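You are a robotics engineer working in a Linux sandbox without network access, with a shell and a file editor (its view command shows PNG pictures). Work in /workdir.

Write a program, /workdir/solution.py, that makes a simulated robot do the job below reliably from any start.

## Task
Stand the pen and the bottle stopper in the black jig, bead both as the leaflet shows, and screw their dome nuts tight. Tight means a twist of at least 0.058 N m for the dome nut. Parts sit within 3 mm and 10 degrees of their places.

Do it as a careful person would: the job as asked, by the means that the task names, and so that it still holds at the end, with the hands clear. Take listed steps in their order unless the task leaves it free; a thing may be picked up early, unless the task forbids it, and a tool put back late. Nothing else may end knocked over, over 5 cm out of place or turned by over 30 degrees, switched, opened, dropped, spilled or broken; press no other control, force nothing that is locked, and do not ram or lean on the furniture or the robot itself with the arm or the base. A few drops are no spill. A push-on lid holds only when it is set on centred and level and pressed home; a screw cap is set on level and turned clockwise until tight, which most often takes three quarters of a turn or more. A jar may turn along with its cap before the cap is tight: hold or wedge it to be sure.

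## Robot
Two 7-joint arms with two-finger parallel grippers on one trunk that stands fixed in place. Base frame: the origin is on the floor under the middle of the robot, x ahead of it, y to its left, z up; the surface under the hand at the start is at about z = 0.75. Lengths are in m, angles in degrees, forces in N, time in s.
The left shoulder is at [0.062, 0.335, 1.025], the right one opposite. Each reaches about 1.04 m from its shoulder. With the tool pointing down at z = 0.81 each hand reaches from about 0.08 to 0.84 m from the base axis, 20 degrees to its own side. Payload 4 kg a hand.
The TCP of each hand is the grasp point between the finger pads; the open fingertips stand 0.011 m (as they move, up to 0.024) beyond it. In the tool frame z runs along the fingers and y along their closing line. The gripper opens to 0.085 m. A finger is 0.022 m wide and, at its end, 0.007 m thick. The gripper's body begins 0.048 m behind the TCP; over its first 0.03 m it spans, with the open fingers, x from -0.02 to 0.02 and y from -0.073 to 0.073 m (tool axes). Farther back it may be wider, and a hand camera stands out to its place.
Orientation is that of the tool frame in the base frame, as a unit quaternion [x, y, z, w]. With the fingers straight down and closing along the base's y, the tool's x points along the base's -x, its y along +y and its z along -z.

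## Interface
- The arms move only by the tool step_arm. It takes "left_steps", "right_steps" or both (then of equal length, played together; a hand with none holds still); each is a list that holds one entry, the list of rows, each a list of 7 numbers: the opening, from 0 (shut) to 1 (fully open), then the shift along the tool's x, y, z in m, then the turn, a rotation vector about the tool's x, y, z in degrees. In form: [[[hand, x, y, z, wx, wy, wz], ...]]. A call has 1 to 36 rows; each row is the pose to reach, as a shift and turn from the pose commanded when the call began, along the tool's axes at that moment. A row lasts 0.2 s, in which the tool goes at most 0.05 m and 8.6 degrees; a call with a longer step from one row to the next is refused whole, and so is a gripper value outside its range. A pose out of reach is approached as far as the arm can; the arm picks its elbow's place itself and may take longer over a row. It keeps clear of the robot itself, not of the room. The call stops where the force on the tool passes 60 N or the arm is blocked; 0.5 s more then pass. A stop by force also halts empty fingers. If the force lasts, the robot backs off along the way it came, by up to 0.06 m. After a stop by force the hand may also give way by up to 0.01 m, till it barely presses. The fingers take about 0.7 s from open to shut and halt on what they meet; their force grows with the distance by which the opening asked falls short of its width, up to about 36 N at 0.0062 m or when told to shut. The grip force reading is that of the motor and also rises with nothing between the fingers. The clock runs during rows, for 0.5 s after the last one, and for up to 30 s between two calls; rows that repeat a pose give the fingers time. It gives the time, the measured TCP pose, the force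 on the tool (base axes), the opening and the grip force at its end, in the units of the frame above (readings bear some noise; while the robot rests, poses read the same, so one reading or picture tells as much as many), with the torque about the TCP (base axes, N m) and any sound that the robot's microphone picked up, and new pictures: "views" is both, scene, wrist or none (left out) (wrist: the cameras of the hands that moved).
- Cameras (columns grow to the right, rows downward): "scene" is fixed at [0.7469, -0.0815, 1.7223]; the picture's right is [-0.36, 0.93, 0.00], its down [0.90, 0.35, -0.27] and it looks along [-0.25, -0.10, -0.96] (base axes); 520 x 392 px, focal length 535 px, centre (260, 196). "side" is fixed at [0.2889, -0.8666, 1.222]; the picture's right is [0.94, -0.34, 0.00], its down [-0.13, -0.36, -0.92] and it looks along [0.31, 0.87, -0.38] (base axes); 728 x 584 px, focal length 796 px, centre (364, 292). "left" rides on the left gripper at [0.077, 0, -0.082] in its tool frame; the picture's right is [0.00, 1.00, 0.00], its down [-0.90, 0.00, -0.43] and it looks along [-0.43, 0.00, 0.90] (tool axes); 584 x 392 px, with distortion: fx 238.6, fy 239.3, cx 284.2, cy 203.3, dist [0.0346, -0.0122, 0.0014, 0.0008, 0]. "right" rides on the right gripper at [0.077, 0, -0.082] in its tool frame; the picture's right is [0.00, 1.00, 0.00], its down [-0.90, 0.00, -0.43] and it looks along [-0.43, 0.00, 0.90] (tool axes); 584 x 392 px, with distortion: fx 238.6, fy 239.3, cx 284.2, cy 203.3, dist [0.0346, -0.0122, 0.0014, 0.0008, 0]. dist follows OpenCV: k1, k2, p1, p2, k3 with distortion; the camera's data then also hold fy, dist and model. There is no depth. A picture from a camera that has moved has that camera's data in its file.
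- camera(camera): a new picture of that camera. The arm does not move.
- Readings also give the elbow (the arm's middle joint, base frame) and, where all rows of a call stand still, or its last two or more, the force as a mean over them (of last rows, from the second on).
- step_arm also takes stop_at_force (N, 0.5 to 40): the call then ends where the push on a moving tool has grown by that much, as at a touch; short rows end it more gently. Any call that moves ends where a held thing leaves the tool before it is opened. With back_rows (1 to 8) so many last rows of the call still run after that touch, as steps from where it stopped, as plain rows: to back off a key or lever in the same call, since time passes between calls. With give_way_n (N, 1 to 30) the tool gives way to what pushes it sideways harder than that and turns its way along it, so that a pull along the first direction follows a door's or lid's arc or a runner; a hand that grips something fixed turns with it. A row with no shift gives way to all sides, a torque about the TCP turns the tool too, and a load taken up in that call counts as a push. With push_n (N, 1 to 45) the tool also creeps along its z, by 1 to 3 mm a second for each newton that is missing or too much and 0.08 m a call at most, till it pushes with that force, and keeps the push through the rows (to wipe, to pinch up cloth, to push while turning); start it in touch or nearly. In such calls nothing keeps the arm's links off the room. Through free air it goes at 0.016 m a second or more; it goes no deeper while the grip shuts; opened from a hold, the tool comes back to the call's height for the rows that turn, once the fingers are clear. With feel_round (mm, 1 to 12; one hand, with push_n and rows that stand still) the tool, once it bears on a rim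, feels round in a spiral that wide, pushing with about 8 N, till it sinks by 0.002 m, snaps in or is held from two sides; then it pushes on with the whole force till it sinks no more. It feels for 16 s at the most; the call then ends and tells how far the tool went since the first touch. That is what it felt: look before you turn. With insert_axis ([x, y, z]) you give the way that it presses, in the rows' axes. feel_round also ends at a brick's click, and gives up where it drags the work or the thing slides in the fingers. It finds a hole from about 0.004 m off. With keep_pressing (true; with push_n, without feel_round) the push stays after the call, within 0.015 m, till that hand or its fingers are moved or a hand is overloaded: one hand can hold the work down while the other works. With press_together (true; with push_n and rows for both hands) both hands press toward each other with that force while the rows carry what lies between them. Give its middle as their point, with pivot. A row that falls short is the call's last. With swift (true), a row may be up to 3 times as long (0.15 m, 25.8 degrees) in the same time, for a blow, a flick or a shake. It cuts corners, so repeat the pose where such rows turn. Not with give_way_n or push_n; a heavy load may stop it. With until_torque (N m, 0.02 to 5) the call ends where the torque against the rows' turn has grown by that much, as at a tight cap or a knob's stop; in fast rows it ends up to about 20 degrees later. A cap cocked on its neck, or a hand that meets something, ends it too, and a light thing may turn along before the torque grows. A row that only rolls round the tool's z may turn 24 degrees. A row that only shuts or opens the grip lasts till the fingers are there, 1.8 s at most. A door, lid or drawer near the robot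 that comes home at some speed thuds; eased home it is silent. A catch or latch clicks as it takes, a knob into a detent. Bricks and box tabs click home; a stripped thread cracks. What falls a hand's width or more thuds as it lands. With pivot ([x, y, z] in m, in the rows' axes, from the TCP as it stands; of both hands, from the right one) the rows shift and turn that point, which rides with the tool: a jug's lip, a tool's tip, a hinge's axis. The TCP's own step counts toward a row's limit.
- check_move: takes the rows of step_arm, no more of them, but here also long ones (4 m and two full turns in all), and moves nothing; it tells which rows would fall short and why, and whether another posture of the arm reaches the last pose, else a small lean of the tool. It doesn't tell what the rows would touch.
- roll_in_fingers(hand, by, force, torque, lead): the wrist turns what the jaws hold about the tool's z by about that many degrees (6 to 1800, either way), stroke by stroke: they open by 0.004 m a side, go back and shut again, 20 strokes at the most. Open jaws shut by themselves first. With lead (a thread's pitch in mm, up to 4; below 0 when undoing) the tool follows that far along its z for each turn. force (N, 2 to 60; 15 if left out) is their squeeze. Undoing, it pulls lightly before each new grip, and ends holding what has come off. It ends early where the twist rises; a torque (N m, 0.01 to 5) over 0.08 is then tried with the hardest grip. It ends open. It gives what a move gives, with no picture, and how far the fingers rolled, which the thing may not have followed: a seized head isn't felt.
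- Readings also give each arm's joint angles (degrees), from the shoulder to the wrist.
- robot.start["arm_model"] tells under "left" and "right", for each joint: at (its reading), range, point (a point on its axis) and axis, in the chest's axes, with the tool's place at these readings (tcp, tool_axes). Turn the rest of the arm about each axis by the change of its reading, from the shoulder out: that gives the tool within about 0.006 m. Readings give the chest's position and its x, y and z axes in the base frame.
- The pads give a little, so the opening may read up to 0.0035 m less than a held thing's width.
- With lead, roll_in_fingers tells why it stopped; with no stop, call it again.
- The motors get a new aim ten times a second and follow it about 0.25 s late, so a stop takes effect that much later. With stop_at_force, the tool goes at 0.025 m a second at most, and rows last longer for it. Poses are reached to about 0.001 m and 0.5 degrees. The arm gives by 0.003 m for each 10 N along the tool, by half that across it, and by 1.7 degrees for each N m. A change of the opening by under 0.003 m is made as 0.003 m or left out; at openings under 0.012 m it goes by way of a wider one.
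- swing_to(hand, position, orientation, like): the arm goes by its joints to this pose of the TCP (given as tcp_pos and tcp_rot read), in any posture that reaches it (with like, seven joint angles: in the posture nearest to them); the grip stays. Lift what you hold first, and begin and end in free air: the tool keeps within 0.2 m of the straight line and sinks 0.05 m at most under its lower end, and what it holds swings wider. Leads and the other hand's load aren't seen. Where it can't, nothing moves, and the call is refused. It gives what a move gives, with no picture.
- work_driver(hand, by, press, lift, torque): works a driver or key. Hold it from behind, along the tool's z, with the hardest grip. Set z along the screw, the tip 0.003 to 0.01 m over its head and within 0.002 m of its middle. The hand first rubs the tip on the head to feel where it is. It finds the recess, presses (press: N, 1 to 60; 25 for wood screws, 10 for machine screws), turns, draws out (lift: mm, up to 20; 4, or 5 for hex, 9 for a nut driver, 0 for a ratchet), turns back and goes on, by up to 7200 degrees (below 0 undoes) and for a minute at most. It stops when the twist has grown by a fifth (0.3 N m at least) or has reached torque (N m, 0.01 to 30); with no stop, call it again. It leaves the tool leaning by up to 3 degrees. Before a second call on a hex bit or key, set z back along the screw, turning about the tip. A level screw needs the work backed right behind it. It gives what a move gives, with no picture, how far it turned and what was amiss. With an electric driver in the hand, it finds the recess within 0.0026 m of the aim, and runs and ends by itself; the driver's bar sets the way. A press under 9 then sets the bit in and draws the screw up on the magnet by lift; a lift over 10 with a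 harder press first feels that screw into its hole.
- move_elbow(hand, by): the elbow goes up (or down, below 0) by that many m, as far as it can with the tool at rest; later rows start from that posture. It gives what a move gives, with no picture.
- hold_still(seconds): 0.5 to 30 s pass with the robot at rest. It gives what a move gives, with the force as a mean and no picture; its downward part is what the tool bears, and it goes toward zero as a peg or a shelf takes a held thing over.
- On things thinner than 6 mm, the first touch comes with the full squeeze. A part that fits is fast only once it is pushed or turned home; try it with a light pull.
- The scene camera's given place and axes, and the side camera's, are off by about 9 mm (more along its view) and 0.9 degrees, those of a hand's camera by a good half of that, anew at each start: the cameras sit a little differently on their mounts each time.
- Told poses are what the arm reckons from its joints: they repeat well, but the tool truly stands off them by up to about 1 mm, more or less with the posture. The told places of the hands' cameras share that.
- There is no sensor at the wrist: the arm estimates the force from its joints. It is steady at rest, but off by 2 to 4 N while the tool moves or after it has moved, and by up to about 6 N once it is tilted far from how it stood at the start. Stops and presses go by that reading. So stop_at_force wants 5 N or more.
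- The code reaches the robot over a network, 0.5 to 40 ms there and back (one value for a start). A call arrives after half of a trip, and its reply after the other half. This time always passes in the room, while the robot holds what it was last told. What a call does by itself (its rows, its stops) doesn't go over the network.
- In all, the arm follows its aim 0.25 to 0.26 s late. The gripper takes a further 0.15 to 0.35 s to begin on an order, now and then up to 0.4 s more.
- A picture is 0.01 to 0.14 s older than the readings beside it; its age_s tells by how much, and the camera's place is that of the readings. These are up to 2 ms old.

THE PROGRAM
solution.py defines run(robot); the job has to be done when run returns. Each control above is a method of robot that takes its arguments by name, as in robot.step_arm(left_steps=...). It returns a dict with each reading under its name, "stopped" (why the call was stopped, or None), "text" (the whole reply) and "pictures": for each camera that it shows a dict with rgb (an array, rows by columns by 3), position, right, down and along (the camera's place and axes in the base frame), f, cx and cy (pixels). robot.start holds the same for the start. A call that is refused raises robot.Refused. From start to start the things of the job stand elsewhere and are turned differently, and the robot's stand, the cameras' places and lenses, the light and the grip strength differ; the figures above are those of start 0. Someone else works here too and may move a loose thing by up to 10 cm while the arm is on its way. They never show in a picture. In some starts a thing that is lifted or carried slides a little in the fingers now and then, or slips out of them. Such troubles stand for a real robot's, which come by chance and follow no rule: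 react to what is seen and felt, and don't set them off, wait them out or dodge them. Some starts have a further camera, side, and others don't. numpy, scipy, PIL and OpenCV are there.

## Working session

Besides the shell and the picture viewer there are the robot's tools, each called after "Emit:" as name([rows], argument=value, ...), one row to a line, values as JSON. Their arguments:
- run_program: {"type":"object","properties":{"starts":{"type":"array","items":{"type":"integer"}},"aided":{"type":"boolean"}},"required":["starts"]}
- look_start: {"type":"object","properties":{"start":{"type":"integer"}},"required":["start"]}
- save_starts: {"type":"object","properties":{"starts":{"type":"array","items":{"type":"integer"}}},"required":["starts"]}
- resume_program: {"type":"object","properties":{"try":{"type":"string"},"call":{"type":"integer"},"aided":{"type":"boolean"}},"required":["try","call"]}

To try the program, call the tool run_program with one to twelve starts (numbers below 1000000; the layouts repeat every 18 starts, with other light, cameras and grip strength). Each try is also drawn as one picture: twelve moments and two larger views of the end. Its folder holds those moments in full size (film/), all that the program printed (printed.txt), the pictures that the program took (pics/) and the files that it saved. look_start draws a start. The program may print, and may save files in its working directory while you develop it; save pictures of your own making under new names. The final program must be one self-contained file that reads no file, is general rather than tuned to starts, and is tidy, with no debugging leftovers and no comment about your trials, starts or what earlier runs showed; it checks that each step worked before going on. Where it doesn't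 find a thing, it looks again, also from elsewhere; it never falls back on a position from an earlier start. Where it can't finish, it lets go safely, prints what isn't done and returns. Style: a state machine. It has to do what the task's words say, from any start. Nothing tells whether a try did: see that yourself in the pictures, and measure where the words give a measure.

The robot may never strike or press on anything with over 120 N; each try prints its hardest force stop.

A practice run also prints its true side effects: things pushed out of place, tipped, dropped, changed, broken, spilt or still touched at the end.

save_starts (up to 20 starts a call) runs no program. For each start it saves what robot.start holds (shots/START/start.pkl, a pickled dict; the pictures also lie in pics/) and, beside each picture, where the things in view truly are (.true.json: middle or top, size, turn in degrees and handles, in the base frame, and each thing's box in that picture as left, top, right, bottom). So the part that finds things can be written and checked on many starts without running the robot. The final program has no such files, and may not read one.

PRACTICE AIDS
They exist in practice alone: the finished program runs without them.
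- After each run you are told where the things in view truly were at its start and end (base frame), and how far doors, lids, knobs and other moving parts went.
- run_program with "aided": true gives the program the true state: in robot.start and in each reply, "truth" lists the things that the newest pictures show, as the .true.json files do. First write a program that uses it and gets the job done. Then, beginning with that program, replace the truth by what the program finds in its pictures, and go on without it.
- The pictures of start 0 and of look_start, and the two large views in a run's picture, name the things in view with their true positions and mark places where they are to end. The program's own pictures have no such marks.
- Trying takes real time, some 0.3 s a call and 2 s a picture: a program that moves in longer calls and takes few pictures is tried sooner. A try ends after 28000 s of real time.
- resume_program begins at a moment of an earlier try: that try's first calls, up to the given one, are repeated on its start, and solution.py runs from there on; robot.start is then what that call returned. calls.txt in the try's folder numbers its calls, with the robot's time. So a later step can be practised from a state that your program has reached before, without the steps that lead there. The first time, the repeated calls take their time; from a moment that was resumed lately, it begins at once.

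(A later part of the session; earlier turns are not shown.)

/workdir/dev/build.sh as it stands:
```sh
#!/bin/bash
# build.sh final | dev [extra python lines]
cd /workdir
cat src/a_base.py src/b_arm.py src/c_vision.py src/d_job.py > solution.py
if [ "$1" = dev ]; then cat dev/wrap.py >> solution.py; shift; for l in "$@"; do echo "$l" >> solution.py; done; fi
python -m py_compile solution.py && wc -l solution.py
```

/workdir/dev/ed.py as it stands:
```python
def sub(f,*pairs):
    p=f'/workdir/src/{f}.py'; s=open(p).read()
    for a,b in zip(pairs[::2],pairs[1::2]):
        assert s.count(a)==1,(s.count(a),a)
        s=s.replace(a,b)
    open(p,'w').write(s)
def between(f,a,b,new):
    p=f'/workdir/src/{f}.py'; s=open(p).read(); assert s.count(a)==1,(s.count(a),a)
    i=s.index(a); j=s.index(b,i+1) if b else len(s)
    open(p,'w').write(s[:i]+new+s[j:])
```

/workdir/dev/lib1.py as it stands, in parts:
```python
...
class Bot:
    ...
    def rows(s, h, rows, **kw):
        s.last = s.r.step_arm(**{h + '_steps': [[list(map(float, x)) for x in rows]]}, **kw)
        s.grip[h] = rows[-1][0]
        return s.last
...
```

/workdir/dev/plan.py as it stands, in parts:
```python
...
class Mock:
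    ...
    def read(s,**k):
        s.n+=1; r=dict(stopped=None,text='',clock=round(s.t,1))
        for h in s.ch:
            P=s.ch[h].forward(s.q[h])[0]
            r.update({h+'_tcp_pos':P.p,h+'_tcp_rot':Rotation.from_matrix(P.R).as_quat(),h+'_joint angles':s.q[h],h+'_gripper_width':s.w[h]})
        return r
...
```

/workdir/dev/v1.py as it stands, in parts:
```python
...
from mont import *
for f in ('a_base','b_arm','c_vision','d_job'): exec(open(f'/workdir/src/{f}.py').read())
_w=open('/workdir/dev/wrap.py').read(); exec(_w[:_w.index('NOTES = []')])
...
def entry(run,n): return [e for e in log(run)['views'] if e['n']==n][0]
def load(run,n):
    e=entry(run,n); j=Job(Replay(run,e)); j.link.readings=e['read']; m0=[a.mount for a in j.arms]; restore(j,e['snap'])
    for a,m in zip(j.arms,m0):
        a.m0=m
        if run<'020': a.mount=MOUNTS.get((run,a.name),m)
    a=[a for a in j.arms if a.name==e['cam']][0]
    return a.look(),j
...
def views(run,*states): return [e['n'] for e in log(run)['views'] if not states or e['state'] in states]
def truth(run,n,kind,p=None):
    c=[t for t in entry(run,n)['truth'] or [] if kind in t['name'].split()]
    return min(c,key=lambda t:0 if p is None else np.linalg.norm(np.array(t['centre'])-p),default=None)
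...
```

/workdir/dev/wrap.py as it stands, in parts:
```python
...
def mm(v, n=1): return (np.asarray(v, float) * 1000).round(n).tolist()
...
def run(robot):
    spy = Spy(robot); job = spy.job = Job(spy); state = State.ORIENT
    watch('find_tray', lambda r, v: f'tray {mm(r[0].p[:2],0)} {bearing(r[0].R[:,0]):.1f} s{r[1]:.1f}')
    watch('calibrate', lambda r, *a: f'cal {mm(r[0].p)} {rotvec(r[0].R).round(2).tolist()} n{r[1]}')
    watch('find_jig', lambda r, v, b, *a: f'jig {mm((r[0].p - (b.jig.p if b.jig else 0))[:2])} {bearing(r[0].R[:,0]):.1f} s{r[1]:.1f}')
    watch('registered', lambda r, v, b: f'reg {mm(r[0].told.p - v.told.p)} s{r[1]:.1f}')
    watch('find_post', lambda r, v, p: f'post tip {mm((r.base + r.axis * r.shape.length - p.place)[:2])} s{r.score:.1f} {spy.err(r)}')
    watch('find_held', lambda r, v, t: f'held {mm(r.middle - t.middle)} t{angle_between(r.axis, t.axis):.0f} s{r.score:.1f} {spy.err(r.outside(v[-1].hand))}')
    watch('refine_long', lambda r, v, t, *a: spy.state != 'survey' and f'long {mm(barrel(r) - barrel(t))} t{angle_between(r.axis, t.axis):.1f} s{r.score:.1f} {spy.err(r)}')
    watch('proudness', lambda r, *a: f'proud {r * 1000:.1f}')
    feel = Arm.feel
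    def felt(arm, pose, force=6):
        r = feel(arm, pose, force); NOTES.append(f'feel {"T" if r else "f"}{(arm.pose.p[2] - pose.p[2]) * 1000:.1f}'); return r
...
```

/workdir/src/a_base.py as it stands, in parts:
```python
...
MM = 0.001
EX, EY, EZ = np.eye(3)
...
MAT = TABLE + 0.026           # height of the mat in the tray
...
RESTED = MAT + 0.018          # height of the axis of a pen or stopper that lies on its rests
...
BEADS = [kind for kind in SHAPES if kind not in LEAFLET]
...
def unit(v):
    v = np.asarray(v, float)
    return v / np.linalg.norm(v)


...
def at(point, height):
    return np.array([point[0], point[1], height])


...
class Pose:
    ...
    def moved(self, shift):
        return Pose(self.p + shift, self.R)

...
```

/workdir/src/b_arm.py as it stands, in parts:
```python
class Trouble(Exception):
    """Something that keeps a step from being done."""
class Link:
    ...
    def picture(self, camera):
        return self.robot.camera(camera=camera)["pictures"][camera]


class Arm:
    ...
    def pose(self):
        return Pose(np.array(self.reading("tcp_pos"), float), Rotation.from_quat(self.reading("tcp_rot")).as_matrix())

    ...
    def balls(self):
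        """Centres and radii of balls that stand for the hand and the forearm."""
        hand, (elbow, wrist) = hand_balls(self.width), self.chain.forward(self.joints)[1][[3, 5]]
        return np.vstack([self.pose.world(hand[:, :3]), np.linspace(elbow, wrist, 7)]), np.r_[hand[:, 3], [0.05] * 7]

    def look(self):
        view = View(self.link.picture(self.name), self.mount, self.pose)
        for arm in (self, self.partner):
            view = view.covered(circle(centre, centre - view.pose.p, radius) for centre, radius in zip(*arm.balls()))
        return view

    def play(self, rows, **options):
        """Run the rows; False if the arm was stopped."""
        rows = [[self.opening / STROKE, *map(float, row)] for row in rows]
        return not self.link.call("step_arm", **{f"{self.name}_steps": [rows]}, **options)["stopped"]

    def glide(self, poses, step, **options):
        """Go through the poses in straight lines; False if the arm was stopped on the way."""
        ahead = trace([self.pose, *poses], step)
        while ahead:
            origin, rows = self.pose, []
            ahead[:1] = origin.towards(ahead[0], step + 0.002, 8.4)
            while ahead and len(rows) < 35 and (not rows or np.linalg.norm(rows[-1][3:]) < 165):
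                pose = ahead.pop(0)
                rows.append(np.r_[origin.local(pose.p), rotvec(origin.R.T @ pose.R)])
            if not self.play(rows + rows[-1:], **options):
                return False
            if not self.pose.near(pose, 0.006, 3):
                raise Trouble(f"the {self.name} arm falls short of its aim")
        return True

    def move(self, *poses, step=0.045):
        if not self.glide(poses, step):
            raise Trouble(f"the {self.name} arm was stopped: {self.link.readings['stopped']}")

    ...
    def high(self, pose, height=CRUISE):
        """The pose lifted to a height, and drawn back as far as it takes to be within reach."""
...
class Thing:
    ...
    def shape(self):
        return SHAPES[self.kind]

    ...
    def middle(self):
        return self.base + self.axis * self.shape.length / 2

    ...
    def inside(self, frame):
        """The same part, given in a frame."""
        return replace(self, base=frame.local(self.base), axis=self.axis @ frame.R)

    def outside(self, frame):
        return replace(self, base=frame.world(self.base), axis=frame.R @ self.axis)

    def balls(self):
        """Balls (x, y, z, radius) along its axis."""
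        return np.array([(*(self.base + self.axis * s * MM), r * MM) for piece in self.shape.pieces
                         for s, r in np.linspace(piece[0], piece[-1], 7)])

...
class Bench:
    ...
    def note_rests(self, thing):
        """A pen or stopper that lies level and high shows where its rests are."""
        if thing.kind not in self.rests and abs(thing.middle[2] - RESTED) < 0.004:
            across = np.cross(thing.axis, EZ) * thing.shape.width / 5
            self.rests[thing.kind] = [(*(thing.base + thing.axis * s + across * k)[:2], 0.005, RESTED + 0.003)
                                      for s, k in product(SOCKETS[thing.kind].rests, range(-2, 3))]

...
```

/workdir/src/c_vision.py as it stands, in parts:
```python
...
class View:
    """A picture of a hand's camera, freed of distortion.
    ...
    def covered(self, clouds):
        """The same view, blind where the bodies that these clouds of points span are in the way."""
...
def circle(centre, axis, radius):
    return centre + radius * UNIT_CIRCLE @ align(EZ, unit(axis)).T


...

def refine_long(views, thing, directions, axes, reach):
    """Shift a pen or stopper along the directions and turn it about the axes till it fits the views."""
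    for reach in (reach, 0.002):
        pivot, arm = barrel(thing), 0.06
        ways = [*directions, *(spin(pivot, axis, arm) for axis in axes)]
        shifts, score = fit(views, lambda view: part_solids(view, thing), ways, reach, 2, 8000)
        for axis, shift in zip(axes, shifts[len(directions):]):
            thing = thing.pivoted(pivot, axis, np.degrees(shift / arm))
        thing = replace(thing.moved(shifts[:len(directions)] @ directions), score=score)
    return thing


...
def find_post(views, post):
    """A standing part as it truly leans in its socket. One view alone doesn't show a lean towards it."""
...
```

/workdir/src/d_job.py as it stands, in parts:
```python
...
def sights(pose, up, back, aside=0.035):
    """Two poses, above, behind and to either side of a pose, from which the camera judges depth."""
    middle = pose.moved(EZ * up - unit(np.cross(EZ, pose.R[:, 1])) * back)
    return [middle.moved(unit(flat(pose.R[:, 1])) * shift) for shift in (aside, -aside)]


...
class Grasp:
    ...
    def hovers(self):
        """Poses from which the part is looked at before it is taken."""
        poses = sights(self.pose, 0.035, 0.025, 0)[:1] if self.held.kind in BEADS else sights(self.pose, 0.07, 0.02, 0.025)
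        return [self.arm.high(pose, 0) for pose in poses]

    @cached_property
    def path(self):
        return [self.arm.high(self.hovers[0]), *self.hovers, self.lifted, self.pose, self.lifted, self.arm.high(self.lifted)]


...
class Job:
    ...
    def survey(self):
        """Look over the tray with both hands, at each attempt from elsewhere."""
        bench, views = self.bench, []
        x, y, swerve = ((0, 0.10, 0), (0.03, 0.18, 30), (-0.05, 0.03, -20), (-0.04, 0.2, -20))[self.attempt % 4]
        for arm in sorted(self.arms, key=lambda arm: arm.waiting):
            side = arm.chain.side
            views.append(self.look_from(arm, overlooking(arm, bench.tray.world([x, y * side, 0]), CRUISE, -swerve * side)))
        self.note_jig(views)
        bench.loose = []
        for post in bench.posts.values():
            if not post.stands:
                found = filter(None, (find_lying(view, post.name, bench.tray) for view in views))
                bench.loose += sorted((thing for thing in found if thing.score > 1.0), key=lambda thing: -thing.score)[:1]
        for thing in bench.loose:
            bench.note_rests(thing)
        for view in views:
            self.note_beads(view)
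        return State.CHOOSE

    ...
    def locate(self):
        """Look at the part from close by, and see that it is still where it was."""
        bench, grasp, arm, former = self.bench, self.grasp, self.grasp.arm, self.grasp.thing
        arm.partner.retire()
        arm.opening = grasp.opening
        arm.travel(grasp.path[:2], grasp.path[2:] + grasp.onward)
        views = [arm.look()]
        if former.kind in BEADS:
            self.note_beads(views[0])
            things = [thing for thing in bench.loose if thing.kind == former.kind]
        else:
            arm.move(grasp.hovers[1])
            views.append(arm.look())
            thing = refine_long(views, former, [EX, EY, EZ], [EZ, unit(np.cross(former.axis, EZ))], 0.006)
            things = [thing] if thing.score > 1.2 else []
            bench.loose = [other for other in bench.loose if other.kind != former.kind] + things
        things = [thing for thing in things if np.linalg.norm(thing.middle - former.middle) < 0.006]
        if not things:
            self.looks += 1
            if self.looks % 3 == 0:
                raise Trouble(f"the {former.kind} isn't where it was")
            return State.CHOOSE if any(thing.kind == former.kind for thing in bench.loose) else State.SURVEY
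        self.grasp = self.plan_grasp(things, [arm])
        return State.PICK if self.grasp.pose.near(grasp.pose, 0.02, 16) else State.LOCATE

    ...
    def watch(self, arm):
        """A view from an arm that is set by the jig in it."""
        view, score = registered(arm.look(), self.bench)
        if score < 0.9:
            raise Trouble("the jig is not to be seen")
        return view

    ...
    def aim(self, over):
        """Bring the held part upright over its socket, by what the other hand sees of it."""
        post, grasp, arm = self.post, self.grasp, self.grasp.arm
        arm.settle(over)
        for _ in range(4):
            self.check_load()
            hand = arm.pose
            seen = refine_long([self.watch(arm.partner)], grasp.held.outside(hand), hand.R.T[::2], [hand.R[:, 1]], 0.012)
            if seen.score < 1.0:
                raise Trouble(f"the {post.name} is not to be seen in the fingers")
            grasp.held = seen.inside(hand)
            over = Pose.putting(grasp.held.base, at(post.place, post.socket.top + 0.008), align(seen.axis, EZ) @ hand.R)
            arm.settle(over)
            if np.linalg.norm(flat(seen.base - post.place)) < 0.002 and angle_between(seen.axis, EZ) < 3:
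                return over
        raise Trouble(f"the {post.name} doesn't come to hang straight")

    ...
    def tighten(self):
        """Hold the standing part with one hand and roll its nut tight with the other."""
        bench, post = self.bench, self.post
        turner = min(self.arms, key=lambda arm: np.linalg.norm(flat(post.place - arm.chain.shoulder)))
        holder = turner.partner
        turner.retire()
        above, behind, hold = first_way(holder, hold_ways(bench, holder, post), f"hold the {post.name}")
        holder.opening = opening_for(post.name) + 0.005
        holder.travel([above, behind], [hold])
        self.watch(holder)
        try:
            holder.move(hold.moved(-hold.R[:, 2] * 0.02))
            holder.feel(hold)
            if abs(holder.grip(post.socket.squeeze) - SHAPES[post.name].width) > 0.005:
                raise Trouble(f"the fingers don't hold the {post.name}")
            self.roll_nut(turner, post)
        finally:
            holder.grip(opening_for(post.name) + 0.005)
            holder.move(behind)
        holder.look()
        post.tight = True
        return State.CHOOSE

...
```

View /workdir/v/a.png

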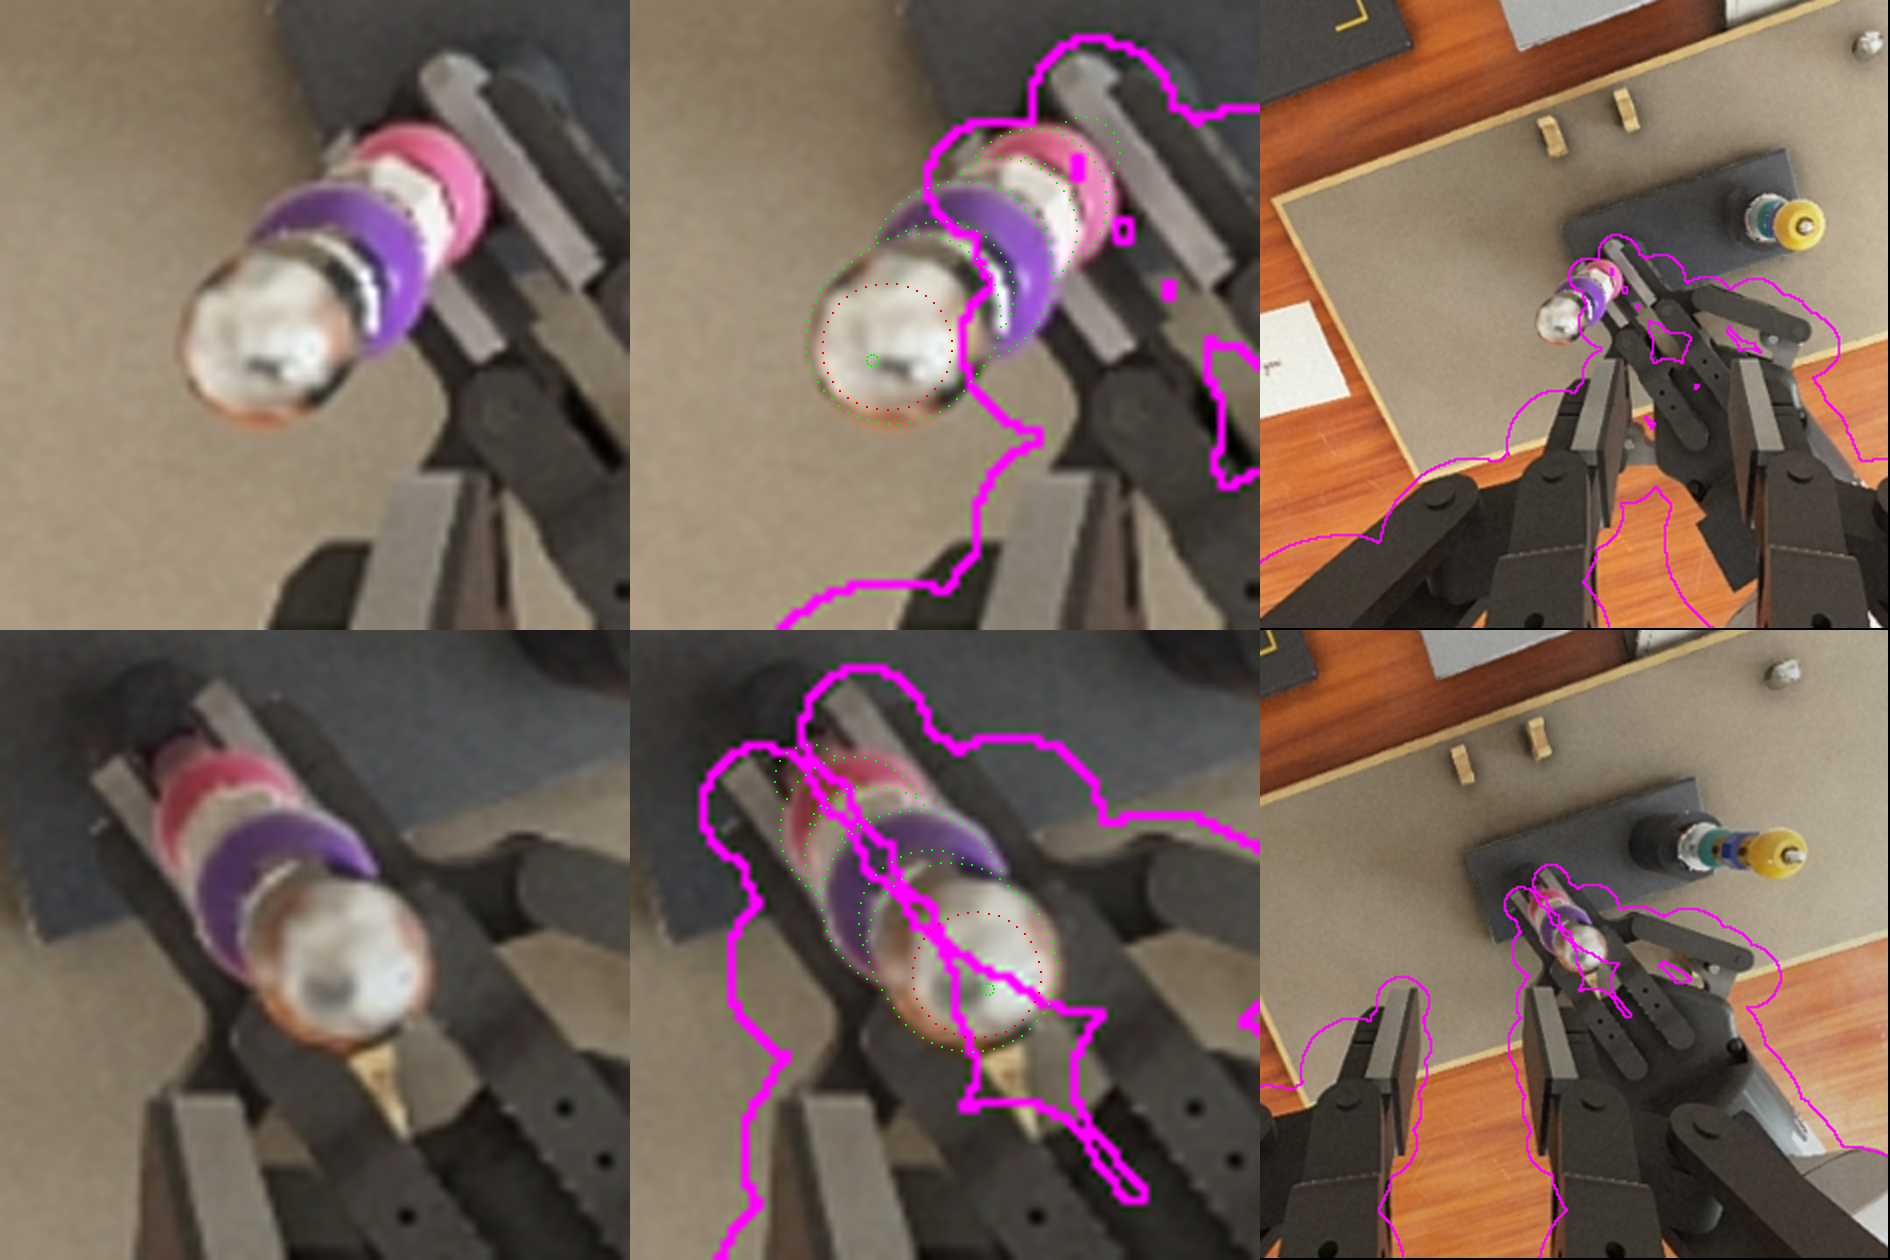

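```bash
cd /workdir; cat > /tmp/e.py <<'E'
exec(open('/workdir/dev/ed.py').read())
between('b_arm','    def look(self):','    def play','''    def look(self, depth=np.inf):
        """A view that is blind where an arm, nearer than that depth, is in the way."""
        view = View(self.link.picture(self.name), self.mount, self.pose)
        eye = view.pose.p
        return view.covered(circle(centre, centre - eye, radius) for arm in (self, self.partner)
                            for centre, radius in zip(*arm.balls()) if np.linalg.norm(centre - eye) < depth)

''')
sub('b_arm','''            if not self.play(rows + rows[-1:], **options):
                return False
            if not self.pose.near(pose, 0.006, 3):
''','''            if not self.play(rows + rows[-1:], **options):
                return False
            if not self.pose.near(pose, 0.012, 4):
''',
'''        if thing.kind not in self.rests and abs(thing.middle[2] - RESTED) < 0.004:''','''        if thing.kind not in self.rests and abs(thing.middle[2] - RESTED) < MM:''')
sub('c_vision','''def refine_long(''','''def laid(views, thing):
    """A pen or stopper as two views show it: on its rests, or down on the mat."""
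    guesses = (replace(thing, base=at(thing.base, height)) for height in (RESTED, MAT + thing.shape.width / 2))
    return max((refine_long(views, guess, [EX, EY], [EZ], 0.009) for guess in guesses), key=lambda thing: thing.score)


def refine_long(''')
sub('d_job','''        poses = sights(self.pose, 0.035, 0.025, 0)[:1] if self.held.kind in BEADS else sights(self.pose, 0.07, 0.02, 0.025)
        return [self.arm.high(pose, 0) for pose in poses]
''','''        if self.held.kind in BEADS:
            return [self.arm.high(sights(self.pose, 0.035, 0.025, 0)[0], 0)]
        far, near = sorted(sights(self.pose, 0.07, 0.02, 0.025), key=self.arm.chain.slack)
        reached = self.arm.high(far, 0)
        return [near.moved(reached.p - far.p), reached]
''','''        for thing in bench.loose:
            bench.note_rests(thing)
''','',
'''            thing = refine_long(views, former, [EX, EY, EZ], [EZ, unit(np.cross(former.axis, EZ))], 0.006)
            things = [thing] if thing.score > 1.2 else []
''','''            things = [thing for thing in [laid(views, former)] if thing.score > 1.2]
            for thing in things:
                bench.note_rests(thing)
''',
'''            seen = refine_long([self.watch(arm.partner)], grasp.held.outside(hand), hand.R.T[::2], [hand.R[:, 1]], 0.012)
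            if seen.score < 1.0:
                raise Trouble(f"the {post.name} is not to be seen in the fingers")
''','''            seen = refine_long([self.watch(arm.partner)], grasp.held.outside(hand), hand.R.T[::2], [hand.R[:, 1]], 0.012)
            if seen.score < 1.0:
                raise Trouble(f"the {post.name} is not to be seen in the fingers")
            across = hand.R[:, 1]
            seen = seen.moved(across * ((self.watch(arm).told.p - seen.base) @ across))
            grasp.held = seen.inside(hand)
''' .replace("            grasp.held = seen.inside(hand)\n",""),
'''            for _ in range(4):
                before = arm.pose.p[2]
                arm.play([np.zeros(6)] * 3, push_n=10, feel_round=2, insert_axis=(-EZ @ arm.pose.R).tolist())
                if before - arm.pose.p[2] < 0.0007:
                    break
''','''            for _ in range(4):
                before = arm.pose.p[2]
                arm.play([np.zeros(6)] * 3, push_n=10, feel_round=2, insert_axis=(-EZ @ arm.pose.R).tolist())
                if before - arm.pose.p[2] < 0.0007 or start.p[2] - arm.pose.p[2] > way - 0.002:
                    break
''',
'''        views = [arm.look()]
        arm.move(path[2], step=0.025)
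        views.append(arm.look())
        part = find_post''','''        views = [arm.look(0.12)]
        arm.move(path[2], step=0.025)
        views.append(arm.look(0.12))
        part = find_post''',
'''        holder.look()
''','')
E
python /tmp/e.py; sed -i 's/lambda r, v, b, \*a: f/lambda r, v, b, *a, **k: f/' dev/wrap.py
cat > dev/t24.py <<'E'
exec(open('/workdir/dev/v1.py').read())
run='019_start17'
for a,b in ((336,338),(356,358),(377,379)):
    vs=[]
    for n in (a,b):
        v,j=load(run,n); arm=j.arms[entry(run,n)['cam']=='right']; vs.append(arm.look(0.12))
    p=find_post(vs,j.post); print(p.score,mm(p.base+p.axis*p.shape.length-j.post.place),mm(np.array(truth(run,a,'nut',j.post.place)['centre'])-j.post.place), np.linalg.norm(vs[0].pose.p-at(j.post.place,j.post.tip)))
E
python dev/t24.py; grep -n "def aim" -A24 src/d_job.py
```

```text
2.4727689934735704 [2.7, 1.1, 946.0] [72.5, -179.1, 784.0] 0.15513527445809586
2.348707710583978 [1.8, -0.5, 946.0] [71.6, -179.8, 784.0] 0.15596175617412772
2.6138439322545213 [1.1, -0.0, 946.0] [70.3, -178.8, 784.0] 0.15426989547765063
398:    def aim(self, over):
399-        """Bring the held part upright over its socket, by what the other hand sees of it."""
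400-        post, grasp, arm = self.post, self.grasp, self.grasp.arm
401-        arm.settle(over)
402-        for _ in range(4):
403-            self.check_load()
404-            hand = arm.pose
405-            seen = refine_long([self.watch(arm.partner)], grasp.held.outside(hand), hand.R.T[::2], [hand.R[:, 1]], 0.012)
406-            if seen.score < 1.0:
407-                raise Trouble(f"the {post.name} is not to be seen in the fingers")
408-            across = hand.R[:, 1]
409-            seen = seen.moved(across * ((self.watch(arm).told.p - seen.base) @ across))
410-            grasp.held = seen.inside(hand)
411-            over = Pose.putting(grasp.held.base, at(post.place, post.socket.top + 0.008), align(seen.axis, EZ) @ hand.R)
412-            arm.settle(over)
413-            if np.linalg.norm(flat(seen.base - post.place)) < 0.002 and angle_between(seen.axis, EZ) < 3:
414-                return over
415-        raise Trouble(f"the {post.name} doesn't come to hang straight")
416-
417-    def seat(self):
418-        """See that the part that was let go stands at its full depth; else take it once more and press it home."""
419-        post, grasp, arm = self.post, self.grasp, self.grasp.arm
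420-        for _ in range(3):
421-            inserted = arm.pose
422-            arm.move(inserted.moved(-inserted.R[:, 2] * 0.06))
```

```bash
cd /workdir; dev/build.sh dev "STOP = lambda job, state: sum(job.troubles.values()) > 3"
```

```text
1810 solution.py
```

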